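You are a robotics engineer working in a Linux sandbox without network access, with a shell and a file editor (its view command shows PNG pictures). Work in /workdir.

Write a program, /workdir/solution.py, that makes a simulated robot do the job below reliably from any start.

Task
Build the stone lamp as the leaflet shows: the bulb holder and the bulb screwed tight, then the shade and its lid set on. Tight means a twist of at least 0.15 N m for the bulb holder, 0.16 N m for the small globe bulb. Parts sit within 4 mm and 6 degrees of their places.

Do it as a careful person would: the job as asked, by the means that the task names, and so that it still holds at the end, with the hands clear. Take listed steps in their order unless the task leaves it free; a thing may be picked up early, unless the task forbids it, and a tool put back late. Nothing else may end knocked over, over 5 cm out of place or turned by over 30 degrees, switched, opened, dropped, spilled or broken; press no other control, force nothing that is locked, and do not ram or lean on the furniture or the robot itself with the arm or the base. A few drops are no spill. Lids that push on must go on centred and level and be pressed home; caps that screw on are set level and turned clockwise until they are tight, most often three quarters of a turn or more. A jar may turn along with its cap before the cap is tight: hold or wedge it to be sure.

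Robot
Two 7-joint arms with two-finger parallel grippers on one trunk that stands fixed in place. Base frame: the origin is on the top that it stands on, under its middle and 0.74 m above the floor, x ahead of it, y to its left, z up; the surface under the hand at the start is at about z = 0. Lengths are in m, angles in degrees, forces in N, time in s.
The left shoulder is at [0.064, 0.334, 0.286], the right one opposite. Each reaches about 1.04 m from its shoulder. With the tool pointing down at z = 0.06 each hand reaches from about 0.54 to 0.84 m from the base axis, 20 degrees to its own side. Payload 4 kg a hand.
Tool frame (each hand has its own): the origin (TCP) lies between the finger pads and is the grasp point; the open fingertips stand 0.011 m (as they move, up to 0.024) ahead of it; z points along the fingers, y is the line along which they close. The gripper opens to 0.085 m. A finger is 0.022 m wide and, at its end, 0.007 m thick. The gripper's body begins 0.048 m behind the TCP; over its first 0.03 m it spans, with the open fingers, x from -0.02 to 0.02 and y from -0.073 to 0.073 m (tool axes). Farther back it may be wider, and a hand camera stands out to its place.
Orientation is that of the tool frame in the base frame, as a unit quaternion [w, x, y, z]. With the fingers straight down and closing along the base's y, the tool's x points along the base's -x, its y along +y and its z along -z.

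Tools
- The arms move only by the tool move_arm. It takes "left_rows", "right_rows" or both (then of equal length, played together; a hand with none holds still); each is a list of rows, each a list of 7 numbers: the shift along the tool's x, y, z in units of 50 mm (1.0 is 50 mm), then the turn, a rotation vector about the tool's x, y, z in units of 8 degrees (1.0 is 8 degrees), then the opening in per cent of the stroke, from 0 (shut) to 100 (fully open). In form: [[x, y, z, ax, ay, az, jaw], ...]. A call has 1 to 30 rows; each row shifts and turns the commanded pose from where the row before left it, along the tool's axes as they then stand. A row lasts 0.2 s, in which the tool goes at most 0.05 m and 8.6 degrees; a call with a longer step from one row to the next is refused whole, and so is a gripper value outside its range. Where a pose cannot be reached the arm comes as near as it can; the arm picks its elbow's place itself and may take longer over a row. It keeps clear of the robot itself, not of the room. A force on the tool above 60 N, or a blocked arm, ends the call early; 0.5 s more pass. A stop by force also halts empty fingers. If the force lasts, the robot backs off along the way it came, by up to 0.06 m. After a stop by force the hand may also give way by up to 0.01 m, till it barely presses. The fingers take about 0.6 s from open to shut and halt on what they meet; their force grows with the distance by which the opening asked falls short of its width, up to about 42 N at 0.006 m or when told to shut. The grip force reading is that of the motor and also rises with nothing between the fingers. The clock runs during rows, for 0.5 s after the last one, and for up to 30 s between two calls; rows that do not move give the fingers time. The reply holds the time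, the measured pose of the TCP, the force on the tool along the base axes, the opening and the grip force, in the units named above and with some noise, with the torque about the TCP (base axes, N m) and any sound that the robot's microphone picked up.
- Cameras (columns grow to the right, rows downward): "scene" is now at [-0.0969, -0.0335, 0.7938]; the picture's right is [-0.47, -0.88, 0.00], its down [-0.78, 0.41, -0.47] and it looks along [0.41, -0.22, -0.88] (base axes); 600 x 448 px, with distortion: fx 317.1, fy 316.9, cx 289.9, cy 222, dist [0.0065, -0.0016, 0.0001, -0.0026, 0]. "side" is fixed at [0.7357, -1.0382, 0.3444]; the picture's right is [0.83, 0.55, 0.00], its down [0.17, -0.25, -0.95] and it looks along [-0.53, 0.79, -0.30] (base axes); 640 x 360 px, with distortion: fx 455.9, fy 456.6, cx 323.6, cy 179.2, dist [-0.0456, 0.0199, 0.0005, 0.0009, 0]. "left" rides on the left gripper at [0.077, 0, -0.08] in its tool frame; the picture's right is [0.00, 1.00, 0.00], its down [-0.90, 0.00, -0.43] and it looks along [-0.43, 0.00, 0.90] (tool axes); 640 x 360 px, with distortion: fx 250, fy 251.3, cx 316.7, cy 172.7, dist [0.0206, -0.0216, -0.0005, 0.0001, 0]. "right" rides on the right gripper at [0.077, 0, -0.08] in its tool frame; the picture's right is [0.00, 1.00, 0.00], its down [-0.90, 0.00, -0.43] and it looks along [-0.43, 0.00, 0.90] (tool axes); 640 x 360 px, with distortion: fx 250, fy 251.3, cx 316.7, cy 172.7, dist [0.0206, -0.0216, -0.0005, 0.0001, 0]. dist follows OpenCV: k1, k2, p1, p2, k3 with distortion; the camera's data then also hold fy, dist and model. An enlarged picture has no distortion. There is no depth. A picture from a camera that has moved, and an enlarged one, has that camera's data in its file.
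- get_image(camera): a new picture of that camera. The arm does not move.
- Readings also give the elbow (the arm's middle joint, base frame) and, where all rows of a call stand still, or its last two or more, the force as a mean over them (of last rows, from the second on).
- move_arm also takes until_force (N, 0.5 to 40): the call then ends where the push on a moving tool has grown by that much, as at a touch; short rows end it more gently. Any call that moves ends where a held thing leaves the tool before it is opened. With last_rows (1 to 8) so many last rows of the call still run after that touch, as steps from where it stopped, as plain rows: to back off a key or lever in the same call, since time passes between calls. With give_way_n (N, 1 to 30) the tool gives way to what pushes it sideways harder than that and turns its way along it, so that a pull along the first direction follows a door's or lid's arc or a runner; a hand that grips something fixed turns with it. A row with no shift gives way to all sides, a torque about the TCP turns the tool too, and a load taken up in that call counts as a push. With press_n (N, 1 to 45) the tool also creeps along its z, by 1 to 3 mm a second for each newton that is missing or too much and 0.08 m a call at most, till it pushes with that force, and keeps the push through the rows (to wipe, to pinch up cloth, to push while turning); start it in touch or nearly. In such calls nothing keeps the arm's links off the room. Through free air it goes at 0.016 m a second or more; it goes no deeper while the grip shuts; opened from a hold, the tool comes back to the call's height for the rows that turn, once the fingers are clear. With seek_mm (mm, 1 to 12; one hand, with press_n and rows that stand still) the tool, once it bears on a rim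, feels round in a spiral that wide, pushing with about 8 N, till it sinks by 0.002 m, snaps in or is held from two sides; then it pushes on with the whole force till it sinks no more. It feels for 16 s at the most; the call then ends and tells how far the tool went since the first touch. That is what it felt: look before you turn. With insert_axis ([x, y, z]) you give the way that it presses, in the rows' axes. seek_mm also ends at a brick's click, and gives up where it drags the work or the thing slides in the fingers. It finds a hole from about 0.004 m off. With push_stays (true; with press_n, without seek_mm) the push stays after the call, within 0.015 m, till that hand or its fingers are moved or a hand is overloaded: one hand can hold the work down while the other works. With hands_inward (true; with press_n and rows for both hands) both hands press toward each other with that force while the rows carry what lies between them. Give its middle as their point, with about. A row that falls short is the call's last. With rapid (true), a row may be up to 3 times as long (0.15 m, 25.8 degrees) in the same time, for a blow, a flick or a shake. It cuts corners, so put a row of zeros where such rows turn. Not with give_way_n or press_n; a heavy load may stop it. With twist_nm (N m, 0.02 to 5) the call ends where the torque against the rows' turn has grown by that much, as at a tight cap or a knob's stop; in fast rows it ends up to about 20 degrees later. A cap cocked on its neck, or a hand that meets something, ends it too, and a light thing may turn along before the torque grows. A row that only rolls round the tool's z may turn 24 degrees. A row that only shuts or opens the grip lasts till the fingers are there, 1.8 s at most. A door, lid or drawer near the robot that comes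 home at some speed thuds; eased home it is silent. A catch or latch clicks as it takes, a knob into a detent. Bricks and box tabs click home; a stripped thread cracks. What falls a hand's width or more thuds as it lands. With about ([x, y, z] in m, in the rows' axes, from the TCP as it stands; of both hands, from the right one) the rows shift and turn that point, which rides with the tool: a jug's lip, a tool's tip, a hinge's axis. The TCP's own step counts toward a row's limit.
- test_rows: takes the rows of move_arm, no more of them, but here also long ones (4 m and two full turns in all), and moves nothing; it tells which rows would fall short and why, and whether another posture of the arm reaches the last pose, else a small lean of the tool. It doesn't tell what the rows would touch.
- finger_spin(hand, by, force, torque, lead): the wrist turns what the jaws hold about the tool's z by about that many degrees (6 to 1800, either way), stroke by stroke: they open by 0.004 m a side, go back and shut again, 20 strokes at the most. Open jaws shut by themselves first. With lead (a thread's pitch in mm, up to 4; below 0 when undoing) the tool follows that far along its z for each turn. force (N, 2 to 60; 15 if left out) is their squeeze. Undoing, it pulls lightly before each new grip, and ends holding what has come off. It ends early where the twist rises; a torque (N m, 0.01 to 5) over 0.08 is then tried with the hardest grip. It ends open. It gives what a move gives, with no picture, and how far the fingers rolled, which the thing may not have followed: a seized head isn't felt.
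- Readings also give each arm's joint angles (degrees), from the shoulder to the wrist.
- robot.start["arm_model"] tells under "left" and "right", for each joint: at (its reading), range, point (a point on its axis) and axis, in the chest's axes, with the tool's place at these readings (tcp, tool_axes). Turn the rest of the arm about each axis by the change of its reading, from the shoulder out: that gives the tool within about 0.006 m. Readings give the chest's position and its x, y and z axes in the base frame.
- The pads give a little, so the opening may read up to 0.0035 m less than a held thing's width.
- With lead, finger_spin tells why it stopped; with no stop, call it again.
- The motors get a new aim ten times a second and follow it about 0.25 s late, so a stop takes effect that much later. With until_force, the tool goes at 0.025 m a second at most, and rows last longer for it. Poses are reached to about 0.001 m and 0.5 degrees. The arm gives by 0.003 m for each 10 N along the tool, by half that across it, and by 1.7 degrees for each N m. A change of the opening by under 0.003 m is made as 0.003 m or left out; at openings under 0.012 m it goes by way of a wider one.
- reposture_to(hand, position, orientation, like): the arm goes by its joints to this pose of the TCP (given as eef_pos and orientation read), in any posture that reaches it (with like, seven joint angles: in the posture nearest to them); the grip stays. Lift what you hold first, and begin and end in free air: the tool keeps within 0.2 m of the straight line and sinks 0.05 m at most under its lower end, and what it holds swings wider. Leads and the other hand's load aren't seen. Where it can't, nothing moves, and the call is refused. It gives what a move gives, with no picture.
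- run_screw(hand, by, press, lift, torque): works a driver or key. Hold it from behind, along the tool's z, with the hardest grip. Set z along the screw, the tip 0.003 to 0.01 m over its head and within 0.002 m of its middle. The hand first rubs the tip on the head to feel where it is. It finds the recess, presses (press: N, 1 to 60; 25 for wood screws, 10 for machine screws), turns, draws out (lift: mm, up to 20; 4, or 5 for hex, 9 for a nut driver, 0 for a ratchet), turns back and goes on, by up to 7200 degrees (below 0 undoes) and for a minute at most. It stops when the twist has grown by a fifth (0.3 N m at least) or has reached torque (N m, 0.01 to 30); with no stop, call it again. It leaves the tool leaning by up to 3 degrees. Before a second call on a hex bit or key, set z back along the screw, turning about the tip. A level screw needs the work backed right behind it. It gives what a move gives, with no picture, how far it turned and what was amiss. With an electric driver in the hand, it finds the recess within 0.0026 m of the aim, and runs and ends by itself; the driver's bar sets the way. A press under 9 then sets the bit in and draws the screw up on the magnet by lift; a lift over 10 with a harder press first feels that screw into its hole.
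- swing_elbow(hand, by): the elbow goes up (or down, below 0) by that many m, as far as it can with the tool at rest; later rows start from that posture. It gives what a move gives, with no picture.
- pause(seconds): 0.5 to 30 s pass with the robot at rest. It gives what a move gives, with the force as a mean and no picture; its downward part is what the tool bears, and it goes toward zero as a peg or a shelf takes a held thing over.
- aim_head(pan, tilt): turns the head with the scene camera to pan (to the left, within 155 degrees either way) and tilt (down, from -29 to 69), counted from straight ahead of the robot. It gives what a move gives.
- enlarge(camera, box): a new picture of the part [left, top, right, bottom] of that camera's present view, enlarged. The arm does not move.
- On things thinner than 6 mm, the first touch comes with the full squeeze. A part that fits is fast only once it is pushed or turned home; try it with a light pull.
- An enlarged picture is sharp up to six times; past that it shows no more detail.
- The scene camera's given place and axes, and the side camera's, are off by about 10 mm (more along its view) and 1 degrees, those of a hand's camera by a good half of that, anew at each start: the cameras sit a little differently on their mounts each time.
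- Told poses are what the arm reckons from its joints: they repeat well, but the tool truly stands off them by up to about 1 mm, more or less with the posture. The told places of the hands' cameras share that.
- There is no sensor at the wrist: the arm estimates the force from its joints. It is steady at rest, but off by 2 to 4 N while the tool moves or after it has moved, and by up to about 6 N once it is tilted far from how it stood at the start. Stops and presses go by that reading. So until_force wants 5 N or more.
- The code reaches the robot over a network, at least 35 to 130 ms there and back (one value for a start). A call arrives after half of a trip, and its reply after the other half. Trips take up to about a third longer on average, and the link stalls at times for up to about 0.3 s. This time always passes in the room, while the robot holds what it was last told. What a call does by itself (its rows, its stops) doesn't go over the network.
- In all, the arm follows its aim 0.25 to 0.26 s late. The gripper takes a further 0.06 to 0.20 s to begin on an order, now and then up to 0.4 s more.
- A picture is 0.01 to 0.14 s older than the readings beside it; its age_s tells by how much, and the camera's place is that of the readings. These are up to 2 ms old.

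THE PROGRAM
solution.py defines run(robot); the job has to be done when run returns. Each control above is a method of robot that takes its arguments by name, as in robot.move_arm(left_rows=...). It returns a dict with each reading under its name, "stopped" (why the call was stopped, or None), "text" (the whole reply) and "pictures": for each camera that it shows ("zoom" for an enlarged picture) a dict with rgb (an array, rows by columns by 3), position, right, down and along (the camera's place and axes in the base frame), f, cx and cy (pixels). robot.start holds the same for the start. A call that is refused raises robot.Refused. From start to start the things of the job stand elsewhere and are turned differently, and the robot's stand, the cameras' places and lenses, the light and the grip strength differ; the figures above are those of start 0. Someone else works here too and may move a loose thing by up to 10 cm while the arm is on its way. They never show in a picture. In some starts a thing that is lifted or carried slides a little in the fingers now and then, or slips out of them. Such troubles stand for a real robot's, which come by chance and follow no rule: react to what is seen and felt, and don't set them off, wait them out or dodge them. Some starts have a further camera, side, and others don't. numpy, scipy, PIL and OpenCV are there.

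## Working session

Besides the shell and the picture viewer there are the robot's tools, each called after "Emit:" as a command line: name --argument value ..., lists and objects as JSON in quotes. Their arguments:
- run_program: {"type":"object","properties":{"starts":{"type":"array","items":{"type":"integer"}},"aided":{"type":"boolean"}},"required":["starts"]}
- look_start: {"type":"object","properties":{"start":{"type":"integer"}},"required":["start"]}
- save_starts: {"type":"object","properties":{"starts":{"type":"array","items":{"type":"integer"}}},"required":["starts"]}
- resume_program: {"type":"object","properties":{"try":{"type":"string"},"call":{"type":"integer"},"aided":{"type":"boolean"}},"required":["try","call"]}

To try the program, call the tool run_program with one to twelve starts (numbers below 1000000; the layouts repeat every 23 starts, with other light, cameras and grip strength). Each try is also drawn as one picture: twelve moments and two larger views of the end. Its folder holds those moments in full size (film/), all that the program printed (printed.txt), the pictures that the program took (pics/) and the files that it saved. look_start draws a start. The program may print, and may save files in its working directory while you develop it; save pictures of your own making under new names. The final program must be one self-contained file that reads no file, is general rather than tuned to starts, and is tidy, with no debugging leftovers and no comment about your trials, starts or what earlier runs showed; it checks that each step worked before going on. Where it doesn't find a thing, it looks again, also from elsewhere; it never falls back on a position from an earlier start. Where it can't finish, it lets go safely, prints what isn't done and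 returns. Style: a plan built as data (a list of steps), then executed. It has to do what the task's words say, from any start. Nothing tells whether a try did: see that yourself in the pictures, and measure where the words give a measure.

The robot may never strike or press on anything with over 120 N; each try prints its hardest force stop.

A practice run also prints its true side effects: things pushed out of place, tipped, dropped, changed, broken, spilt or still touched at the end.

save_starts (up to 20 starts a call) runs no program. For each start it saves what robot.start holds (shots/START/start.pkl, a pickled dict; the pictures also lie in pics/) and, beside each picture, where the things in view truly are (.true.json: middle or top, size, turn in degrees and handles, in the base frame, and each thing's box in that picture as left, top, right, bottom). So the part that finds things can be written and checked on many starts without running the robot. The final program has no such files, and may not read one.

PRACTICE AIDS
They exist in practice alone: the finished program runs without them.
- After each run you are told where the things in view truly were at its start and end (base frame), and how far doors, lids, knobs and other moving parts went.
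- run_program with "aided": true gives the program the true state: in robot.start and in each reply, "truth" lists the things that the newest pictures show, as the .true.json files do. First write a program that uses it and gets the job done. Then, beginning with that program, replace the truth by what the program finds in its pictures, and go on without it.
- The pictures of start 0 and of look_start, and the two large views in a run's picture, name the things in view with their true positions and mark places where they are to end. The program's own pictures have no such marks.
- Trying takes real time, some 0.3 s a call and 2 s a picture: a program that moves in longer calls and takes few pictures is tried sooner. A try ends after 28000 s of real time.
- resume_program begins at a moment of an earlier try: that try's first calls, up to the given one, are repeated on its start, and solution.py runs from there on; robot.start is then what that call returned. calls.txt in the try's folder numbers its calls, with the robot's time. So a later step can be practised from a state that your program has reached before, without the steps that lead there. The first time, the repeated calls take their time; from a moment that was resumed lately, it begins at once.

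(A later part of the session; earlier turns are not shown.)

```bash
cd /workdir && cat src/c_vision.py src/d_hand.py src/e_room.py
```

```text
# ----------------------------------------------------------------------------- seeing

def ramp(x, low, high):
    return np.clip((x - low) / (high - low), 0, 1)


def tones(rgb, grey, floor=6.0):
    """Lightness, warmth and goldenness, all counted from the board's grey. Shadows leave the
    last two nearly alone; wood is warm but not golden, brass is both."""
    r, g, b = np.moveaxis(np.log(rgb + floor) - np.log(grey + floor), -1, 0)
    return (r + g + b) / 3, r - b, g - b - 0.62 * (r - b)


def paint_share(paint, light, warm, gold):
    """How well pixels match a paint, from 0 to 1."""
    if paint in ("brass", "yellow"):
        return ramp(gold, 0.05, 0.11) * ramp(warm, 0.25, 0.5)
    if paint == "amber":
        return ramp(warm - 0.4 * light, 1.2, 1.45) * ramp(gold, -0.33, -0.25) * ramp(gold, 0.13, 0.08)
    if paint == "green":
        return ramp(gold, 0.15, 0.3) * ramp(warm, 0.25, 0.0)
    if paint == "red":
        return ramp(gold, -0.2, -0.35) * ramp(warm, 0.35, 0.6) * ramp(light, -1.5, -1.2)
    if paint == "blue":
        return ramp(warm, -0.25, -0.45) * ramp(gold, -0.22, -0.12)
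    if paint == "purple":
        return ramp(gold, -0.12, -0.25) * ramp(warm, 0.2, 0.0)
    if paint == "white":
        pale = ramp(light + 2.5 * np.minimum(warm, 0.35), 0.2, 0.45)
        return pale * ramp(np.abs(gold), 0.1, 0.06) * ramp(warm + 0.35 * np.maximum(light, 0), 0.56, 0.44)
    if paint == "brown":
        return ramp(gold, 0.0, -0.04) * ramp(warm, 0.2, 0.35) * ramp(light, 0.2, -0.1)
    return ramp(warm, 0.45, 0.2) * ramp(np.abs(gold), 0.12, 0.06)


class View:
    """One picture, with the camera's pose, and the tool and jaws that may hide things in it."""

    def __init__(self, picture, grey, mount=None, tool=None, opening=0.0):
        axes = np.column_stack([picture[key] for key in ("right", "down", "along")])
        self.told = Pose(np.array(picture["position"], float), Rotation.from_matrix(axes).as_matrix())
        self.mount = mount or Pose(np.zeros(3))
        self.f, self.centre = picture["f"], np.array([picture["cx"], picture["cy"]])
        self.rgb = cv2.GaussianBlur(np.asarray(picture["rgb"], np.float32), (0, 0), 0.8)
        self.grey, self.tool, self.opening = np.asarray(grey, np.float32), tool, opening
        self.cache = {}

    @property
    def camera(self):
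        return self.told @ self.mount

    def project(self, points):
        q = self.camera.inward(points)
        return self.centre + self.f * q[..., :2] / np.maximum(q[..., 2:], 1e-3)

    def ground(self, pixel, height):
        """The point at this height that a pixel shows."""
        ray = self.camera.R @ np.append((np.asarray(pixel) - self.centre) / self.f, 1)
        return self.camera.p + ray * (height - self.camera.p[2]) / min(ray[2], -1e-3)

    def shows(self, points, margin=0.0015):
        """Which points lie in the picture and are not behind the fingers."""
        uv = self.project(points)
        inside = ((uv > 2) & (uv < np.array(self.rgb.shape[1::-1]) - 3)).all(axis=-1)
        if self.tool is None:
            return inside
        eye = self.tool.inward(self.camera.p)
        rays = self.tool.inward(points) - eye
        rays[np.abs(rays) < 1e-9] = 1e-9
        for middle, half in zip(*finger_boxes(self.opening)):
            ends = (middle - eye - half - margin) / rays, (middle - eye + half + margin) / rays
            enter, leave = np.minimum(*ends).max(axis=-1), np.maximum(*ends).min(axis=-1)
            inside &= (enter > leave) | (enter > 1.2)
        return inside

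    def sample(self, image, points):
        uv = self.project(points).astype(np.float32)
        return cv2.remap(image, uv[..., 0], uv[..., 1], cv2.INTER_LINEAR, borderMode=cv2.BORDER_REPLICATE)

    def paint(self, paint):
        if paint not in self.cache:
            self.cache[paint] = paint_share(paint, *tones(self.rgb, self.grey)).astype(np.float32)
        return self.cache[paint]

    def layers(self, paint, pixels):
        """Tones and the paint's share as one image, smoothed for steps of so many pixels."""
        blur = int(np.log2(max(pixels, 1)) + 0.5)
        if (paint, blur) not in self.cache:
            light, warm, gold = tones(self.rgb, self.grey, 20.0)
            image = np.dstack([0.7 * light, warm, 3.5 * gold, self.paint(paint)]).astype(np.float32)
            self.cache[paint, blur] = cv2.GaussianBlur(image, (0, 0), 0.5 * 2 ** blur) if blur else image
        return self.cache[paint, blur]


def find_edges(view, paint, points, across, outline, reach):
    """For each point of a line, how far across it the picture's edge lies, and how plain it is."""
    pixel = np.median(view.camera.inward(points)[:, 2]) / view.f
    step = max(pixel * 0.8, reach / 9)
    count = max(3, int(round(reach / step)))
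    steps = np.arange(-count - 1, count + 2)
    strip = view.sample(view.layers(paint, step / pixel), points[:, None] + (steps * step)[:, None] * across[:, None])
    change = strip[:, 2:] - strip[:, :-2]
    contrast = np.linalg.norm(change[..., :3], axis=-1)
    plain = contrast / (contrast + 0.1)
    plain[outline] = 0.6 * plain[outline] + 0.5 * np.clip(-2 * change[outline, :, 3], -0.5, 1)
    inner = contrast[:, 1:-1]
    peaks = (inner >= contrast[:, :-2]) & (inner >= contrast[:, 2:])
    merit = peaks * np.maximum(plain[:, 1:-1], 0) * (1 - 0.5 * (steps[2:-2] / count) ** 2)
    rows, best = np.arange(len(points)), merit.argmax(axis=1)
    before, at, after = (contrast[rows, best + k] for k in range(3))
    fine = np.clip(0.5 * (after - before) / np.maximum(2 * at - before - after, 1e-6), -0.5, 0.5)
    return (steps[2:-2][best] + fine) * step, (peaks * np.maximum(plain[:, 1:-1], 0))[rows, best], pixel


def match(shape, pose, view, reach, spacing, hidden=None):
    """Pairs the part's lines with the picture's edges: points, directions, offsets, weights,
    which of the points are outline, and the size of a pixel."""
    points, across, outline = shape.lines(pose.inward(view.camera.p), spacing)
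    points, across = pose.outward(points), across @ pose.R.T
    seen = view.shows(points)
    if hidden is not None:
        seen &= ~hidden(view, points)
    if seen.sum() < 8:
        return np.zeros((0, 3)), np.zeros((0, 3)), np.zeros(0), np.zeros(0), np.zeros(0, bool), 0.001
    points, across, outline = points[seen], across[seen], outline[seen]
    offsets, plain, pixel = find_edges(view, shape.paint, points, across, outline, reach)
    return points, across, offsets, plain * np.where(outline, 1.0, 0.6), outline, pixel


def solve(rows, offsets, weights, reach, firm_rows, firm_offsets):
    """Robust least squares over the edges, together with some firm equations."""
    step = np.zeros(rows.shape[1])
    for width in (0.8, 0.4, 0.25):
        w = weights / (1 + ((offsets - rows @ step) / (width * reach)) ** 2) ** 2
        step = np.linalg.solve(rows.T @ (rows * w[:, None]) + firm_rows.T @ firm_rows,
                               rows.T @ (w * offsets) + firm_rows.T @ firm_offsets)
    return step


COARSE = (0.007, 0.004, 0.0025, 0.0015)
FINE = (0.002, 0.0012, 0.0008, 0.0006, 0.0006)
LEVEL = np.eye(3)[:2]
CHANCE_EDGE = 0.15


def fit(shape, pose, view, reaches, floor=None, steady=(), hidden=None, gripped=False):
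    """Moves the pose till the part's lines lie on the picture's edges. With a floor, the part
    rests on that height. Its axis keeps its angles to the steady directions. A gripped part
    stays midway between the pads."""
    cosines = [(view.tool.R[:, 1], 0.0)] if gripped else [(way, pose.axis @ way) for way in steady]
    for reach in reaches:
        spacing = shape.radius / (5 if reach > 0.002 else 10)
        points, across, offsets, weights, *_ = match(shape, pose, view, reach, spacing, hidden)
        middle, hinges = shape.middle(pose), pose.R[:, :2] / shape.radius
        rows = np.hstack([across, np.cross(points - middle, across) @ hinges])
        firm, wanted = list(np.diag([0.1, 0.1, 0.1, 0.3, 0.3])), [0.0] * 5
        if gripped:
            weight = 4.0 if reach > 0.002 else 0.5
            firm.append([*weight * view.tool.R[:, 1], 0, 0])
            wanted.append(-weight * view.tool.inward(middle)[1])
        for way, cosine in cosines:
            firm.append([0, 0, 0, *np.cross(pose.axis, way) @ hinges])
            wanted.append(cosine - pose.axis @ way)
        if floor is not None:
            firm.append([0, 0, 30, 0, 0])
            wanted.append(30 * (floor - shape.lowest(pose)))
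        step = solve(rows, offsets, weights, reach, np.array(firm), np.array(wanted))
        R = turn(hinges @ step[3:]) @ pose.R
        pose = Pose(middle + step[:3] - R[:, 2] * shape.height / 2, R)
    return pose


def silhouette(shape, pose, view):
    """The pixels that the part covers."""
    a = np.linspace(0, 2 * np.pi, 32, endpoint=False)
    r, z = shape.corners.T[:, :, None]
    rings = view.project(pose.outward(np.stack([r * np.cos(a), r * np.sin(a), z + 0 * a], axis=-1)))
    rings = np.clip(np.round(rings), -5000, 5000).astype(np.int32)
    mask = np.zeros(view.rgb.shape[:2], np.uint8)
    for pair in zip(rings, np.roll(rings, 1, axis=0)):
        cv2.fillConvexPoly(mask, cv2.convexHull(np.vstack(pair)), 1)
    return mask > 0


def agreement(shape, pose, view, hidden=None, reach=0.001):
    """How much of the part's lines lies on edges in the picture, as a share of its outline."""
    _, _, offsets, weights, outline, pixel = match(shape, pose, view, reach, shape.radius / 10, hidden)
    found = weights / (1 + (offsets / (reach / 4 + 0.6 * pixel)) ** 2)
    return float(np.sum(found - CHANCE_EDGE) / max(outline.sum(), 50))


def polish(shape, pose, view, ways, worth, **terms):
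    """Fits anew from a little way off along two directions, since lines may settle on their
    neighbours' edges, and returns the pose that is worth most."""
    best = fit(shape, pose, view, FINE, **terms)
    for stride, reaches in ((0.006, COARSE[1:] + FINE), (0.003, FINE)):
        starts = [pose.shifted(stride * ways @ steps) for steps in product((-1, 0, 1), repeat=2)]
        pose = best = max([best] + [fit(shape, start, view, reaches, **terms) for start in starts], key=worth)
    return best


def fit_in_hand(shape, place, view):
    """Where a gripped part is, which may have slid from its place between the pads."""
    def worth(pose):
        far, swing = place.gap(pose)
        return agreement(shape, pose, view) - 8 * far - 0.002 * swing

    return polish(shape, place, view, view.tool.R[:, ::2], worth, gripped=True)


def resting(shape, view, pixel, axis, floor):
    """The pose with this axis that rests on the floor and shows its middle at the pixel."""
    pose = Pose(np.zeros(3), upright_on(axis))
    rise = shape.middle(pose)[2] - shape.lowest(pose)
    return pose.shifted(view.ground(pixel, floor + rise) - shape.middle(pose))


# ----------------------------------------------------------------------------- the hand's shape

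STROKE = 0.085
PAD_FLANK = 0.011, (0.0014, 0.0074), (-0.0371, -0.0027)


def fingertip(opening):
    """How far the fingertips stand ahead of the TCP; the fingers swing on 57 mm links."""
    return np.sqrt(0.057 ** 2 - (opening / 2 - 0.006) ** 2) - 0.0327


def as_boxes(spans):
    spans = np.array(spans, float)
    return (spans[:, ::2] + spans[:, 1::2]) / 2, np.abs(spans[:, 1::2] - spans[:, ::2]) / 2


def finger_boxes(opening):
    """Pads, their backs and the knuckles in the tool frame, as middles and half sizes."""
    tip, y = fingertip(opening), opening / 2
    spans = []
    for s in (1, -1):
        spans += [(-0.011, 0.011, s * y, s * (y + 0.007), tip - 0.038, tip),
                  (-0.008, 0.008, s * y, s * (y + 0.014), tip - 0.038, tip - 0.006),
                  (-0.014, 0.014, s * y, s * (y + 0.022), tip - 0.048, tip - 0.034),
                  (-0.019, 0.019, s * (y + 0.001), s * (0.044 + 0.37 * opening), tip - 0.066, tip - 0.042),
                  (-0.02, 0.02, s * 0.02, s * 0.073, -0.098, tip - 0.06)]
    return as_boxes(spans)


def box_skin(middle, half, spacing):
    ticks = [np.linspace(-1, 1, int(2 * h / spacing) + 2) for h in half]
    grid = np.array(list(product(*ticks)))
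    return middle + half * grid[np.abs(grid).max(axis=1) == 1]


def with_radius(points, radius=0.0):
    return np.column_stack([points, np.full(len(points), radius)])


@lru_cache(maxsize=64)
def finger_balls(opening):
    """The fingers as small balls (x, y, z, radius) in the tool frame."""
    pieces = zip(*finger_boxes(opening), [0.0035, 0.006, 0.007, 0.008, 0.012] * 2, [0, 0, 0.001, 0.002, 0.003] * 2)
    return np.vstack([with_radius(box_skin(middle, half, spacing), pad) for middle, half, spacing, pad in pieces])


def body_balls():
    """Palm, cameras and wrist in the same form."""
    boxes = as_boxes([(-0.02, 0.02, -0.03, 0.03, -0.1, -0.048), (-0.055, -0.03, -0.02, 0.02, -0.123, -0.083),
                      (0.065, 0.1, -0.016, 0.016, -0.115, -0.08), (0.04, 0.075, -0.012, 0.012, -0.126, -0.11),
                      (0.04, 0.085, -0.047, 0.047, -0.175, -0.135)])
    neck = [(0, 0, -h, 0.042 if h < 0.17 else 0.051) for h in np.arange(0.125, 0.34, 0.015)]
    return np.vstack([with_radius(box_skin(*box, 0.008), 0.003) for box in zip(*boxes)] + [neck])


BODY = body_balls()
CAMERA = Pose(np.array([0.077, 0.0, -0.08]), rot_y(-25.5) @ rot_z(90))


# ----------------------------------------------------------------------------- what stands where

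BOARD_TOP = 0.012
BOARD_HALF = np.array([0.13, 0.36])
BOARD_TRIM = 0.006
BULB_STAND = np.array([-0.06, -0.315, 0.014]), np.array([0.021, 0.021, 0.014])
BULB_IN_STAND = 0.0155
LEAFLET_HALF, LEAFLET_TOP, LEAFLET_LEAN = 0.21, 0.265, 30
ROBOT_POSTS = [([0.06, 0.33, 0.0], [0.06, 0.33, 0.29], 0.05), ([0.06, -0.33, 0.0], [0.06, -0.33, 0.29], 0.05),
               ([0.0, 0.0, 0.0], [0.0, 0.0, 0.1], 0.05), ([0.0, 0.0, 0.1], [-0.06, 0.0, 0.8], 0.04)]


@dataclass(eq=False)
class Part:
    kind: str
    pose: Pose
    score: float = 0.0

    @property
    def shape(self):
        return SHAPES[self.kind]

    @property
    def middle(self):
        return self.shape.middle(self.pose)


def post_distance(points, start, end, radius):
    start, along = np.asarray(start), np.subtract(end, start)
    share = np.clip((points - start) @ along / (along @ along), 0, 1)
    return np.linalg.norm(points - start - share[..., None] * along, axis=-1) - radius


class Room:
    """The board, the leaflet behind it, the lamp with what is built on it, and the loose parts."""

    def __init__(self):
        self.board = self.leaflet = self.lamp = None
        self.parts, self.built, self.to_build = [], [], []

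    def on_lamp(self, height):
        return self.lamp.raised(height)

    def lamp_pieces(self):
        if self.lamp is None:
            return []
        return [(FOOT, self.lamp), (ROD, self.lamp)] + [(SHAPES[kind], self.on_lamp(z)) for kind, z in self.built]

    def lamp_top(self):
        return max(pose.p[2] + shape.height for shape, pose in self.lamp_pieces())

    def build(self, kind, height):
        self.built.append((kind, height))
        self.to_build.remove(kind)

    def loose(self, kind):
        return [part for part in self.parts if part.kind == kind]

    def missing(self, kind):
        return self.to_build.count(kind) - len(self.loose(kind))

    def note(self, part):
        """Takes a part just seen into the list, in place of older sightings of it."""
        self.parts = [old for old in self.parts if old.shape.distance(old.pose.inward(part.middle)) > 0.007]
        if self.missing(part.kind) <= 0:
            self.parts.remove(min(self.loose(part.kind), key=lambda old: old.score))
        self.parts.append(part)

    def things(self, but=None):
        return self.lamp_pieces() + [(part.shape, part.pose) for part in self.parts if part is not but]

    def board_edge(self, point):
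        """How far a point lies outside the board, and the heading that leads off the board there."""
        spot = self.board.inward(point)[:2]
        over = np.abs(spot) - BOARD_HALF
        way = np.sign(spot) * (np.clip(over + 0.015, 0, None) if over.min() > -0.015 else over == over.max())
        way = self.board.R[:2, :2] @ way
        return float(box_distance(spot, 0, BOARD_HALF)), float(np.degrees(np.arctan2(way[1], way[0])))

    def ground_distance(self, points):
        if self.board is None:
            return points[..., 2]
        local = self.board.inward(points)
        plate = box_distance(local, 0, np.append(BOARD_HALF + 0.0015, BOARD_TOP))
        return np.minimum(np.minimum(points[..., 2], plate), box_distance(local, *BULB_STAND))

    def fixture_distance(self, points, posts=()):
        """Distance from the leaflet and from the robot's own posts."""
        gaps = [post_distance(points, *post) for post in [*ROBOT_POSTS, *posts]]
        if self.leaflet is not None:
            x, y, z = np.moveaxis(self.leaflet.inward(points), -1, 0)
            lean = np.radians(LEAFLET_LEAN)
            out = np.stack([z * np.sin(lean) - x * np.cos(lean), np.abs(y) - LEAFLET_HALF, z - LEAFLET_TOP])
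            gaps.append(np.linalg.norm(np.maximum(out, 0), axis=0) + np.minimum(out.max(axis=0), 0) - 0.002)
        return np.min(gaps, axis=0)

    def thing_distance(self, points, things, within=0.1):
        gaps = np.full(points.shape[:-1], within)
        for shape, pose in things:
            near = ((points - shape.middle(pose)) ** 2).sum(axis=-1) < (shape.size / 2 + within) ** 2
            if near.any():
                gaps[near] = np.minimum(gaps[near], shape.distance(pose.inward(points[near])))
        return gaps


def hidden_by(things):
    """A test for points that these things hide from a camera."""
    def hidden(view, points):
        result = np.zeros(len(points), bool)
        rays = unit(view.camera.p - points)
        for shape, pose in things:
            to_thing = shape.middle(pose) - points
            ahead = (to_thing * rays).sum(axis=1)
            near = (np.linalg.norm(np.cross(to_thing, rays), axis=1) < shape.size / 2) & (ahead > -shape.size / 2)
            if near.any():
                starts = points[near] + rays[near] * np.maximum(ahead[near] - shape.size / 2, 0)[:, None]
                result[near] |= shape.blocks(pose.inward(starts), rays[near] @ pose.R)
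        return result
    return hidden
```

```bash
cd /workdir && cat src/f_find.py src/g_arm.py
```

```text
# ----------------------------------------------------------------------------- telling parts apart

LOOKALIKES = (("spacer", "holder", "lid", "yellow stone"), ("white stone", "bulb"))
PLAIN_ENOUGH = 0.2


def merit(shape, pose, view, hidden=None):
    """How well a part explains a picture: its lines lie on edges and its paint fills it."""
    return agreement(shape, pose, view, hidden) * (0.2 + 0.8 * min(painted(shape, pose, view) / shape.fill, 1))


def painted(shape, pose, view):
    """The share of the part's place in the picture that has its paint."""
    covered = silhouette(shape, pose, view)
    return float(view.paint(shape.paint)[covered].mean()) if covered.sum() > 20 else 0.0


def stances(shape, spot, room):
    """The ways in which a part may rest near this spot: its axis and the height under it."""
    outside, heading = room.board_edge(spot)
    floors = [BOARD_TOP] * (outside < 0.015) + [0.0] * (outside > -0.015)
    if np.linalg.norm((spot - room.lamp.p)[:2]) < FOOT.radius:
        floors.append(room.lamp.p[2] + FOOT.height)
    if shape is SHAPES["bulb"] and np.linalg.norm(room.board.inward(spot)[:2] - BULB_STAND[0][:2]) < 0.04:
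        yield UP, BULB_IN_STAND
    for floor in floors:
        yield UP, floor
        for tilt in shape.lying:
            for around in range(0, 180 if shape.flips else 360, 30):
                yield direction(around, tilt), floor
    if -0.02 < outside < shape.radius + 0.015:
        for tilt in (15, 30, 45):
            yield direction(heading, tilt), 0.0


def likelihood(shape, pose, floor, room):
    """How believable it is that a part stays as it is: standing, lying, or propped on the board's edge."""
    skin = pose.outward(shape.skin)
    gap = room.ground_distance(skin[skin[:, 2] > 0.0045]).min()
    if floor == 0 and gap < -0.005 or floor > 0 and room.board_edge(shape.middle(pose))[0] > 0.004:
        return 0.6
    if pose.tilt < 1:
        return 1.0
    propped = floor == 0 and gap < 0.003 and pose.tilt > 10
    return 0.9 if propped or any(abs(pose.tilt - tilt) < 12 for tilt in shape.lying) else 0.7


def onto_paint(shape, pose, view):
    """Slides a part over its floor till it sits on the middle of the paint around it."""
    paint = view.paint(shape.paint)[::4, ::4]
    pixels = 4.0 * np.stack(np.meshgrid(*map(np.arange, paint.shape[::-1])), axis=-1)
    for _ in range(3):
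        covered = silhouette(shape, pose, view)[::4, ::4].astype(np.float32)
        span = 2 * int(0.25 * np.sqrt(covered.sum())) + 1
        found = paint * cv2.dilate(covered, np.ones((span, span)))
        if found.sum() < 5:
            break
        now, then = (view.ground(np.tensordot(m, pixels) / m.sum(), shape.middle(pose)[2]) for m in (covered, found))
        pose = pose.shifted(then - now)
    return pose


def identify(kinds, view, pixel, room, hidden=None):
    """The part, of these kinds, that best explains the picture around a pixel."""
    def rated(kind, pose, floor):
        shape = SHAPES[kind]
        pose = shape.flipped(pose) if shape.flips and pose.tilt > 90 else pose
        return Part(kind, pose, likelihood(shape, pose, floor, room) * merit(shape, pose, view, hidden))

    trials = []
    for kind in kinds:
        shape = SHAPES[kind]
        reaches = [shape.size * share for share in (0.2, 0.12, 0.07, 0.04)]
        rough = []
        for axis, floor in stances(shape, view.ground(pixel, 0.02), room):
            terms = {"floor": floor, "steady": LEVEL if axis is UP else (), "hidden": hidden}
            seed = resting(shape, view, pixel, axis, floor)
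            for pose in (fit(shape, seed, view, reaches, **terms),
                         fit(shape, onto_paint(shape, seed, view), view, reaches[1:], floor, LEVEL if axis is UP else [UP], hidden)):
                rough.append((axis is not UP, -agreement(shape, pose, view, hidden, 0.002), pose, terms))
        for _, _, pose, terms in sorted(rough, key=lambda trial: trial[:2])[:12]:
            trials.append((rated(kind, fit(shape, pose, view, FINE, **terms), terms["floor"]), terms))
    part, terms = max(trials, key=lambda trial: trial[0].score)
    if part.score > PLAIN_ENOUGH / 2:
        pose = polish(part.shape, part.pose, view, view.camera.R[:, :2],
                      lambda pose: rated(part.kind, pose, terms["floor"]).score, **terms)
        part = rated(part.kind, pose, terms["floor"])
    return part


# ----------------------------------------------------------------------------- an arm

UPPER_ARM, FOREARM, WRIST = 0.4208, 0.3143, 0.3095
JOINT_RANGES = np.array([[-125, 125], [-45, 105], [-1, 1], [14, 141], [-140, 140], [12, 112], [-166, 166]], float)
JOINT_WEIGHTS = np.array([1, 1, 0, 1, 0.6, 0.6, 0.25])
TRAVEL_ROOM = 0.025


class Arm:
    """Readings, kinematics and motions of one arm. Joint angles are kept with the signs that
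    make both arms alike; planning leaves the third joint at zero, with the elbow up."""

    def __init__(self, robot, readings, room, name):
        self.robot, self.readings, self.room, self.name = robot, readings, room, name
        self.side = 1 if name == "left" else -1
        self.signs = np.array([-self.side, 1, self.side, 1, self.side, 1, self.side])
        self.shoulder = np.array(readings["chest position"]) + [0.06, 0.33 * self.side, 0]
        self.other, self.held, self.jaws = None, None, STROKE
        self.mount, self.grey = Pose(np.zeros(3)), np.full(3, 100.0)

    def read(self, key):
        return np.array(self.readings[f"{self.name}_{key}"], float)

    @property
    def pose(self):
        return Pose(self.read("eef_pos"), Rotation.from_quat(np.roll(self.read("orientation"), -1)).as_matrix())

    @property
    def opening(self):
        return float(self.read("opening"))

    def call(self, control, **arguments):
        reply = getattr(self.robot, control)(**arguments)
        self.readings.update({key: value for key, value in reply.items() if key != "pictures"})
        return reply

    # kinematics

    def links(self, q):
        """Elbow, wrist and tool pose for these joint angles."""
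        upper = rot_z(q[0]) @ rot_y(q[1])
        lower = upper @ rot_z(q[2]) @ rot_y(q[3])
        R = lower @ rot_z(q[4]) @ rot_y(q[5]) @ rot_z(q[6] + 180)
        elbow = self.shoulder + UPPER_ARM * upper[:, 2]
        wrist = elbow + FOREARM * lower[:, 2]
        return elbow, wrist, Pose(wrist + WRIST * R[:, 2], R)

    def solve(self, pose):
        """Joint angles for a tool pose; they may lie out of range."""
        w = pose.p - WRIST * pose.axis - self.shoulder
        far = np.linalg.norm(w)
        bend = np.arccos(np.clip((far ** 2 - UPPER_ARM ** 2 - FOREARM ** 2) / (2 * UPPER_ARM * FOREARM), -1, 1))
        lift = np.arccos(w[2] / far) - np.arctan2(FOREARM * np.sin(bend), UPPER_ARM + FOREARM * np.cos(bend))
        swing = np.arctan2(w[1], w[0])
        m = (rot_z(np.degrees(swing)) @ rot_y(np.degrees(lift + bend))).T @ pose.R
        hand = np.arctan2(m[1, 2], m[0, 2]), np.arccos(np.clip(m[2, 2], -1, 1)), np.arctan2(-m[2, 1], m[2, 0])
        return np.degrees([swing, lift, 0, bend, *hand])

    def slack(self, pose):
        """By how many degrees the tightest joint stays within its range at this pose."""
        q = self.solve(pose)
        return float(np.delete(np.minimum(q - JOINT_RANGES[:, 0], JOINT_RANGES[:, 1] - q), 2).min())

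    def joints(self):
        q, true = self.solve(self.pose), self.signs * self.read("joint angles")
        q[6] += 360 * np.round((true[6] - q[6]) / 360)
        return q

    def posts(self, parked=False):
        """The arm as thick rods, for the other one to keep clear of."""
        elbow, wrist, tool = self.links(self.solve(self.berth()) if parked else self.signs * self.read("joint angles"))
        return [(self.shoulder, elbow, 0.065), (elbow, wrist, 0.06), (wrist, tool.p - 0.1 * tool.axis, 0.06),
                (tool.outward(np.array([0.03, 0, -0.13])), tool.p - 0.05 * tool.axis, 0.085)]

    # keeping clear

    def balls(self):
        """The hand, roughly, and what it holds."""
        balls = [BODY[::3], BODY[-15:], finger_balls(round(self.opening, 3))[::3]]
        if self.held is not None:
            balls.append(with_radius(self.held.pose.outward(self.held.shape.skin[::2])))
        return np.vstack(balls)

    def gaps(self, poses, balls, things, parked=False):
        """For each ball of the arm at these poses: its gap to the ground, and to anything else."""
        spots = []
        for pose in poses:
            elbow, wrist, _ = self.links(self.solve(pose))
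            spots += [np.column_stack([pose.outward(balls[:, :3]), balls[:, 3]]),
                      with_radius(np.linspace(elbow, wrist, 6), 0.05)]
        points, radii = np.vstack(spots)[:, :3], np.vstack(spots)[:, 3]
        rest = np.minimum(self.room.fixture_distance(points, self.other.posts(parked)),
                          self.room.thing_distance(points, things))
        return self.room.ground_distance(points) - radii, rest - radii

    def clearance(self, poses, balls):
        return float(np.min(self.gaps(poses, balls, self.room.things())))

    def sweep(self, stops):
        """Poses, one row apart, along straight lines between these joint angles."""
        path, last = [self.links(stops[0])[2]], None
        for start, end in zip(stops, stops[1:]):
            for q in np.linspace(start, end, int(np.abs(end - start).sum() / 2) + 2):
                pose = self.links(q)[2]
                far, swing = path[-1].gap(pose)
                if far > 0.04 or swing > 8:
                    path.append(last)
                last = pose
            path.append(last)
        return path

    def detour(self, start, goal, clear):
        """Joint angles on a way round things, found by growing branches from both ends till they meet."""
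        def grow(tree, aim):
            branch = min(tree, key=lambda branch: np.linalg.norm((branch[-1] - aim) * JOINT_WEIGHTS))
            steps = np.linspace(branch[-1], aim, int(np.linalg.norm((branch[-1] - aim) * JOINT_WEIGHTS) / 2.5) + 2)[1:]
            reached = list(takewhile(lambda q: clear(self.links(q)[2]), steps))
            tree.append(branch + reached[-1:])
            return len(reached) == len(steps)

        random, trees = np.random.default_rng(0), ([[start]], [[goal]])
        for _ in range(600):
            spot, angles = random.uniform([0.2, -0.6, 0.12], [0.55, 0.6, 0.45]), random.uniform([0, -60], [360, 60])
            aim = Pose(spot, downward(*angles))
            if self.slack(aim) > 0 and all([grow(tree, self.solve(aim)) for tree in trees]):
                return trees[0][-1] + trees[1][-1][-2::-1]
        return None

    def route(self, goal, searching=True):
        """The lowest way to the goal with room to spare, else the roomiest that will do, else
        a detour if one is searched for, else None."""
        balls, start, here = self.balls(), self.pose, self.joints()
        ends = [(end, 0.7 * self.clearance([end], balls) - 0.001) for end in (start, goal)]

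        def lack(path):
            gaps = np.min(self.gaps(path, balls, self.room.things()), axis=0).reshape(len(path), -1).min(axis=1)
            wanted = np.array([min(TRAVEL_ROOM, *(gap + 0.15 * np.linalg.norm(pose.p - end.p) for end, gap in ends))
                               for pose in path])
            return max(0, np.max(wanted - gaps)) if np.all(gaps >= np.minimum(wanted, 0.4 * wanted)) else np.inf

        best, least = None, np.inf
        for height in (0.0, 0.15, 0.21, 0.27, 0.33, 0.39, 0.45):
            tops = [self.solve(end.raised(max(0, height - end.p[2]))) for end in (start, goal)]
            tops[0][6] += 360 * np.round((here[6] - tops[0][6]) / 360)
            tops = [np.clip(q, JOINT_RANGES[:, 0] - 4, JOINT_RANGES[:, 1] + 4) for q in tops]
            path = self.sweep([here, *tops, self.solve(goal)])
            best, least = min((best, least), (path, lack(path)), key=lambda way: way[1])
            if least == 0:
                break
        if least > 0.008 and searching:
            stops = self.detour(here, self.solve(goal), lambda pose: lack([pose]) < 0.006)
            best = self.sweep(stops) if stops else best
        return best and best[1:-1] + [goal]

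    # moving

    def play(self, rows, **options):
        """Runs rows with the jaws as they are; returns why they were stopped, if they were."""
        for first in range(0, len(rows), 30):
            batch = [[*map(float, row), 100 * self.jaws / STROKE] for row in rows[first:first + 30]]
            stopped = self.call("move_arm", **{f"{self.name}_rows": batch}, **options)["stopped"]
            if self.held is not None and self.opening < 1.6 * self.held.shape.band[0]:
                kind, self.held = self.held.kind, None
                raise Trouble(f"the {kind} slipped out of the {self.name} hand")
            if stopped:
                return stopped
        return None

    def follow(self, *poses, step=0.04, **options):
        """Goes through these poses in straight lines."""
        rows, last = [], self.pose
        for pose in poses:
            start, (far, swing) = last, last.gap(pose)
            count = int(max(far / step, swing / 8.3, 0) + 0.9999)
            for k in range(count):
                following = start.toward(pose, (k + 1) / count)
                move, last = last.inverse() @ following, following
                rows.append([*move.p / 0.05, *Rotation.from_matrix(move.R).as_rotvec(degrees=True) / 8])
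        return self.play(rows, **options)

    def is_at(self, pose, distance=0.004, angle=2.0):
        far, swing = self.pose.gap(pose)
        return far < distance and swing < angle

    def settle(self, pose):
        """Goes straight to a near pose, and takes out what error is left."""
        for _ in range(3):
            if self.is_at(pose, 0.0004, 0.4):
                return
            self.follow(pose, step=0.015)
        if not self.is_at(pose, 0.002):
            raise Trouble(f"the {self.name} hand does not reach a pose it needs")

    def head_for(self, goal):
        path = self.route(goal)
        if path is None:
            raise Trouble(f"there is no clear way for the {self.name} hand")
        self.follow(*path, step=0.045)

    def travel(self, goal):
        for attempt in range(4):
            if attempt == 2:
                self.straighten()
            if not self.is_at(goal):
                self.head_for(goal)
            if self.is_at(goal):
                return
        raise Trouble(f"the {self.name} hand does not get where it should")

    def is_twisted(self):
        """Whether the shoulder has wound itself up, so that it may run into its stops."""
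        return np.abs(self.read("joint angles")[[0, 2]]).max() > 115 or abs(self.read("joint angles")[2]) > 90

    def straighten(self):
        """Brings the arm back into its plain posture, high in front of its shoulder."""
        plain = Pose(np.array([0.42, self.shoulder[1], 0.4]), downward(0))
        for like in ({"like": (self.signs * self.solve(plain)).tolist()}, {}):
            self.head_for(plain)
            if self.pose.p[2] > 0.36:
                with suppress(self.robot.Refused):
                    self.call("reposture_to", hand=self.name, position=plain.p.tolist(), orientation=[0, 1, 0, 0], **like)
                    return

    def set_jaws(self, opening):
        self.jaws = min(opening, STROKE)
        self.play([np.zeros(6)])

    def berth(self):
        """A pose out at the arm's own side, where it leaves the board to the other one."""
        y = self.side * max(0.4, self.side * self.room.board.p[1] + 0.42)
        aside = y - self.shoulder[1]
        ahead = np.sqrt(max(0.3 ** 2 - aside ** 2, 0.1 ** 2))
        return Pose(np.array([self.shoulder[0] + ahead, y, 0.38]), downward(np.degrees(np.arctan2(aside, ahead))))

    def park(self):
        self.travel(self.berth())

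    # looking

    def picture(self, box=(0, 0, 640, 360)):
        return self.robot.enlarge(camera=self.name, box=[float(v) for v in box])["pictures"]["zoom"]

    def view(self, box=(0, 0, 640, 360)):
        return View(self.picture(box), self.grey, self.mount, self.pose, self.opening)

    def close_up(self, point, radius):
        """An enlarged view of a ball around the point."""
        lens = self.robot.start["pictures"][self.name]
        x, y, z = (self.pose @ CAMERA @ self.mount).inward(point)
        z = max(z, 0.02)
        half = np.clip(lens["f"] * radius * (x * x + y * y + z * z) ** 0.5 / z ** 2, 32, 180)
        u = np.clip(lens["cx"] + lens["f"] * x / z, half, 640 - half)
        v = np.clip(lens["cy"] + lens["f"] * y / z, half, 360 - half)
        return self.view((u - half, v - half, u + half, v + half))
```

```bash
cd /workdir && cat src/h_survey.py src/i_scan.py
```

```text
# ----------------------------------------------------------------------------- board, leaflet and lamp

def flat_grid(xs, ys, height):
    return np.stack([*np.meshgrid(xs, ys, indexing="ij"), np.full((len(xs), len(ys)), height)], axis=-1)


def greyness(views, points):
    """At these points: 1 where the views show grey or white, -1 where they show wood."""
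    seen = np.array([view.shows(points) for view in views])
    grey = np.array([2 * view.sample(view.paint("grey"), points) - 1 for view in views])
    return (seen * grey).sum(axis=0) / np.maximum(seen.sum(axis=0), 1)


def best_place(evidence, inside, around):
    """Where a mask is most unlike the band around it: the cell, and by how much."""
    kernel = inside / inside.sum() - around / around.sum()
    scores = cv2.filter2D(evidence, -1, kernel, borderType=cv2.BORDER_CONSTANT)
    return np.unravel_index(scores.argmax(), scores.shape), float(scores.max())


def find_board(views):
    """The board's pose: a grey rectangle with wood all round it."""
    cell = 0.005
    grid = flat_grid(np.arange(0, 0.8, cell), np.arange(-0.9, 0.9, cell), BOARD_TOP)
    evidence = np.zeros(grid.shape[:2])
    for view in views:
        warm, seen = tones(view.sample(view.rgb, grid), view.grey)[1], view.shows(grid)
        evidence += seen * np.clip((np.percentile(warm[seen], [15, 85]).mean() - warm) / 0.15, -1, 1) / len(views)
    patch = flat_grid(np.arange(-55, 56) * cell, np.arange(-85, 86) * cell, 0)
    trials = []
    for yaw in range(-24, 25, 3):
        outside = box_distance((patch @ rot_z(yaw))[..., :2], 0, BOARD_HALF - BOARD_TRIM)
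        place, score = best_place(evidence, (outside < 0) & (outside > -0.04), (outside > 0.004) & (outside < 0.025))
        trials.append((score, Pose(grid[place] * [1, 1, 0], rot_z(yaw))))
    score, board = max(trials, key=lambda trial: trial[0])
    if score < 0.5:
        raise Trouble("the board is not to be seen")
    return board


def board_grey(view, board):
    """The colour that the lit board has in this camera."""
    grid = board.outward(flat_grid(*(np.linspace(-0.9, 0.9, 60) * half for half in BOARD_HALF), BOARD_TOP))
    colours = view.sample(view.rgb, grid)[view.shows(grid)]
    if len(colours) < 300:
        raise Trouble("too little of the board is in view")
    light, warm, _ = tones(colours, view.grey)
    plain = np.abs(warm - np.median(warm)) < 0.1
    return np.median(colours[plain & (light >= np.percentile(light[plain], 30))], axis=0)


def align_border(pose, sides, things, views, reaches, turning):
    """Slides a grey or white face over the table till its sides lie on the pictures' edges. A side
    has a start, an end and a way out, and shows from outside (1), from inside (-1) or always (0)."""
    spots = [np.linspace(start, end, int(np.linalg.norm(np.subtract(end, start)) / 0.005))[1:-1] for start, end, *_ in sides]
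    normals, facing = (np.repeat([side[k] for side in sides], list(map(len, spots)), axis=0) for k in (2, 3))
    for reach in reaches:
        points, across = pose.outward(np.vstack(spots)), normals @ pose.R.T
        rows, offsets, weights = [np.zeros((0, 3))], [[]], [[]]
        for view in views:
            seen = view.shows(points) & ~hidden_by(things)(view, points)
            seen &= facing * ((view.camera.p - points) * across).sum(axis=1) >= 0
            if seen.sum() > 8:
                offset, plain, _ = find_edges(view, "grey", points[seen], across[seen], seen[seen], reach)
                rows.append(np.column_stack([across[seen, :2], np.cross(points - pose.p, across)[seen, 2]]))
                offsets.append(offset)
                weights.append(plain)
        firm = np.diag([1, 1, 0.2 if turning else 1e3])
        step = solve(np.vstack(rows), np.concatenate(offsets), np.concatenate(weights), reach, firm, np.zeros(3))
        pose = Pose(pose.p + [*step[:2], 0], rot_z(np.degrees(step[2])) @ pose.R)
    return pose


def align_fixtures(room, views, reaches, turning=True):
    """Corrects the places of the board and the leaflet, which is a tent with open ends."""
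    (x, y), z = BOARD_HALF - BOARD_TRIM, BOARD_TOP
    sides = [((s * x, -y, z), (s * x, y, z), (s, 0, 0), 0) for s in (1, -1)]
    sides += [((-x, s * y, z), (x, s * y, z), (0, s, 0), 0) for s in (1, -1)]
    room.board = align_border(room.board, sides, room.things(), views, reaches, turning)
    if room.leaflet is not None:
        y, sides = LEAFLET_HALF, [((0, -LEAFLET_HALF, 0), (0, LEAFLET_HALF, 0), (-1, 0, 0), 0)]
        for s, (lean, facing) in product((1, -1), ((LEAFLET_LEAN, -1), (90, 1))):
            sides.append(((0, s * y, 0), 0.12 * direction(0, lean) + [0, s * y, 0], (0, s, 0), facing))
        room.leaflet = align_border(room.leaflet, sides, room.things(), views, (2 * reaches[0], *reaches), turning)


def find_leaflet(views, board):
    """The middle of the leaflet's foot: a pale slope that rises from the wood behind the board."""
    cell, trials = 0.005, []
    ys = np.arange(-0.7, 0.7, cell)
    width = np.abs(np.arange(-50, 51) * cell)[None] - LEAFLET_HALF
    for x in BOARD_HALF[0] + np.arange(0.01, 0.2, 0.004):
        slope = flat_grid(np.linspace(0.002, 0.011, 4), ys, 0)
        slope[..., 2] = slope[..., 0] / np.tan(np.radians(LEAFLET_LEAN))
        before = flat_grid(np.array([-0.009, -0.004]), ys, 0)
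        pale, wood = (greyness(views, board.outward(g + [x, 0, 0])).mean(axis=0) for g in (slope, before))
        (_, at), score = best_place((pale - np.maximum(wood, -0.5))[None], width < 0, width > 0)
        trials.append((score, board @ Pose(np.array([x, ys[at], 0]))))
    score, foot = max(trials, key=lambda trial: trial[0])
    return foot if score > 0.3 else None


def find_lamp(views, board):
    """The lamp's foot is the one wide round thing on the board."""
    cell = 0.004
    grid = board.outward(flat_grid(*(np.arange(-half, half, cell) for half in BOARD_HALF + 0.03), 0.025))
    brown = sum(view.shows(grid) * view.sample(view.paint("brown"), grid) for view in views) / len(views)
    far = np.linalg.norm(flat_grid(*[np.arange(-22, 23) * cell] * 2, 0), axis=-1)
    place, score = best_place(brown - 0.5 * greyness(views, grid), far < 0.06, (far > 0.07) & (far < 0.085))
    if score < 0.35:
        raise Trouble("the lamp base is not to be seen")
    return Pose(np.append(grid[place][:2], BOARD_TOP))


def match_pads(view, reach):
    """Pairs the borders of the pads' pale flanks with the picture's edges, as match does."""
    x, (inner, outer), (near, far) = PAD_FLANK
    inner, outer, near, far = np.add([inner, outer, near, far], np.repeat([view.opening / 2, fingertip(view.opening)], 2))
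    corners = np.array([[x, inner, near], [x, inner, far], [x, outer, far], [x, outer, near]])
    sides = np.roll(corners, -1, axis=0) - corners
    points = np.vstack([corners + share * sides for share in np.linspace(0.2, 0.8, 12)])
    points, along = (np.vstack([v, v * [1, -1, 1]]) for v in (points, np.tile(sides, (12, 1))))
    points, along = view.tool.outward(points), along @ view.tool.R.T
    across = unit(np.cross(points - view.camera.p, along))
    offsets, plain, _ = find_edges(view, "grey", points, across, np.zeros(len(points), bool), reach)
    return points, across, offsets, plain


def mount_rows(view, points, across):
    """How far edges move across their lines as the camera shifts and turns on its mount."""
    return np.hstack([-across @ view.camera.R, np.cross(across, points - view.camera.p) @ view.camera.R])


def align_lamp(room, views, reaches, in_hand=(), above=0.0, arm=None, pads=None):
    """Puts the lamp's lines above some height on the pictures' edges and tells how well they fit.
    Given the arm, and perhaps a view of its pads, it also works out how its camera truly sits."""
    before = room.lamp.p[:2]
    for reach in reaches:
        pieces, rows, offsets, weights = room.lamp_pieces(), [], [], []
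        for view, piece in product(views, pieces):
            if piece[0] is FOOT and reach < 0.002 or piece[1].p[2] + piece[0].height < above:
                continue
            others = [other for other in pieces if other is not piece] + room.things()[len(pieces):] + list(in_hand)
            points, across, offset, weight, *_ = match(*piece, view, reach, 0.002, hidden_by(others))
            high = points[:, 2] > above
            rows.append(np.hstack([across[:, :2], mount_rows(view, points, across)])[high])
            offsets.append(offset[high])
            weights.append(weight[high])
        if pads is not None:
            pads.mount = arm.mount
            points, across, offset, weight = match_pads(pads, reach)
            rows.append(np.hstack([0 * across[:, :2], mount_rows(pads, points, across)]))
            offsets.append(offset)
            weights.append(10 * weight)
        rows, offsets, weights = np.vstack(rows), np.concatenate(offsets), np.concatenate(weights)
        firm, off = np.diag([0.7] * 2 + [1e4] * 6), np.zeros(8)
        if above:
            off[:2] = room.lamp.p[:2] - before
        if arm is not None:
            firm = np.diag([0.1, 0.1, 0.4, 0.4, 0.1, 0.2, 0.2, 0.2])
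            off[2:] = *arm.mount.p, *Rotation.from_matrix(arm.mount.R).as_rotvec()
        step = solve(rows, offsets, weights, reach, firm, -firm @ off)
        room.lamp = room.lamp.shifted([*step[:2], 0])
        if arm is not None:
            arm.mount = arm.mount @ Pose(step[2:5], turn(step[5:]))
            for view in views:
                view.mount = arm.mount
    return float(np.sum(weights / (1 + (offsets / 0.0006) ** 2)) / max(len(weights), 40))


def viewpoints(arm, target, distance, lean, aside=0.0):
    """Poses in reach from which the hand's camera shows the target, above the fingertips."""
    offset = CAMERA.outward(distance * unit(np.array([np.tan(np.radians(aside)), -0.15, 1])))
    poses = [Pose(target - R @ offset, R) for R in (downward(heading, lean) for heading in range(0, 360, 15))]
    return [pose for pose in poses if arm.slack(pose) > 3]


def go_to_any(arm, poses):
    """Goes to the first of these poses that is well clear, and tells whether there was one."""
    poses = [pose for pose in poses if pose.p[2] > 0.13 and arm.clearance([pose], arm.balls()) > 0.03]
    for pose, searching in [(pose, False) for pose in poses] + [(pose, True) for pose in poses[:1]]:
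        if arm.route(pose, searching):
            arm.travel(pose)
            return True
    return False


def fit_mount(arm, stations, pads):
    """Works out the lamp's place and the camera's mount from views all round the lamp, each
    station with a wide view first; tells how well the worst station fits."""
    room, views = arm.room, sum(stations, [])
    align_lamp(room, [station[0] for station in stations], (0.022, 0.016, 0.012, 0.008, 0.005), arm=arm)
    for view in views:
        view.mount = arm.mount
    align_lamp(room, views, (0.005, 0.003, 0.002, 0.0015), arm=arm)
    align_lamp(room, views, (0.0025, 0.0018, 0.0012, 0.001), arm=arm, pads=pads)
    lamp = room.lamp
    worst = min(align_lamp(room, station, (0.001,)) for station in stations)
    room.lamp = lamp
    return worst


def calibrate(arm):
    """Views the lamp from several sides, to find where it is and how the camera sits; tells
    whether the views agree."""
    room, stations, places = arm.room, [], []
    tour = [(-130, 0.27, 5, 15), (-75, 0.25, -25, -20), (-20, 0.33, -5, 0), (30, 0.25, -25, 20),
            (80, 0.27, 5, -15), (130, 0.25, -20, 0)]
    for wrist_turn, distance, lean, aside in tour:
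        poses = viewpoints(arm, room.on_lamp(0.08).p, distance, lean, aside)
        if go_to_any(arm, sorted(poses, key=lambda pose: abs(arm.solve(pose)[6] - wrist_turn))):
            wide = arm.close_up(room.on_lamp(0.05).p, 0.11)
            align_lamp(room, [wide], (0.024, 0.016, 0.01, 0.006, 0.004, 0.002))
            stations.append([wide, arm.close_up(room.on_lamp(0.03).p, 0.03), arm.close_up(room.on_lamp(0.15).p, 0.025)])
            places.append(room.lamp.p)
            room.lamp = Pose(np.mean(places, axis=0))
    return len(stations) >= 3 and fit_mount(arm, stations, arm.view()) > 0.13


# ----------------------------------------------------------------------------- the loose parts

def in_sight(arm, view, point):
    """Whether neither the robot nor the leaflet stands between the camera and the point."""
    ray = np.linspace(point + 0.01 * unit(view.camera.p - point), view.camera.p, 40)
    return arm.room.fixture_distance(ray, arm.other.posts() + arm.posts()[:1]).min() > 0


def examine(arm, kind, point):
    """Looks closely at what may be a part of this kind; notes and returns what it is, or None."""
    room = arm.room
    view = arm.close_up(point, 0.6 * SHAPES[kind].size + 0.008)
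    kinds = [k for k in next((group for group in LOOKALIKES if kind in group), [kind]) if k in room.to_build]
    others = [(shape, pose) for shape, pose in room.things() if shape.distance(pose.inward(point)) > 0.007]
    part = identify(kinds, view, view.project(point), room, hidden_by(others))
    if part.score < PLAIN_ENOUGH or min(post_distance(part.middle, *post) for post in ROBOT_POSTS) < 0.015:
        return None
    room.note(part)
    return part


def forget_gone(arm, view):
    """Strikes out the parts whose places are in plain view and empty."""
    room = arm.room
    for part in list(room.parts):
        skin = part.pose.outward(part.shape.skin[::7])
        seen = view.shows(skin, 0.004) & ~hidden_by(room.things(but=part))(view, skin)
        if seen.all() and in_sight(arm, view, part.middle) and painted(part.shape, part.pose, view) < 0.15:
            room.parts.remove(part)


def unexplained(view, paint, room, grid):
    """The paint at these points, apart from what belongs to known things."""
    known = np.any([silhouette(shape, pose, view) for shape, pose in room.things()], axis=0)
    known = cv2.dilate(known.astype(np.float32), np.ones((5, 5)))
    return view.sample(view.paint(paint) * (1 - known), grid)


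def scan(arm):
    """Brings the list of loose parts up to date with all that the hand's camera shows from here."""
    room, view, cell = arm.room, arm.view(), 0.003
    forget_gone(arm, view)
    grid = room.board.outward(flat_grid(*(np.arange(-half, half, cell) for half in BOARD_HALF + 0.35), 0.02))
    far = np.linalg.norm(flat_grid(*[np.arange(-16, 17) * cell] * 2, 0), axis=-1)
    wanted = [kind for kind in SHAPES if room.missing(kind) > 0]
    seen = view.shows(grid) & (np.linalg.norm(grid - view.camera.p, axis=-1) < 0.7) if wanted else None
    for kind in sorted(wanted, key=lambda kind: -SHAPES[kind].size):
        shape, looks = SHAPES[kind], 0
        unseen = cv2.dilate(1 - seen.astype(np.uint8), (far < 0.7 * shape.radius).astype(np.uint8))
        kernel = np.where(far < shape.radius, 1 / np.sum(far < shape.radius), 0)
        halo = (far > shape.radius + 0.006) & (far < shape.radius + 0.016)
        kernel -= (1 if shape.paint == "white" else 0.3) * halo / halo.sum()
        untried = unseen == 0
        for _ in range(15):
            if room.missing(kind) <= 0 or looks > room.to_build.count(kind) + 2:
                break
            paint = unexplained(view, shape.paint, room, grid) * seen
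            scores = cv2.filter2D(paint, -1, kernel) * untried
            if scores.max() < 0.25:
                break
            point = grid[np.unravel_index(scores.argmax(), scores.shape)]
            untried &= np.linalg.norm(grid - point, axis=-1) > shape.radius + 0.005
            for _ in range(3):
                weights = paint * (np.linalg.norm(grid - point, axis=-1) < 0.55 * shape.size) + 1e-9
                point = np.tensordot(weights, grid) / weights.sum()
            if in_sight(arm, view, point):
                looks += 1
                examine(arm, kind, point)
    return view
```

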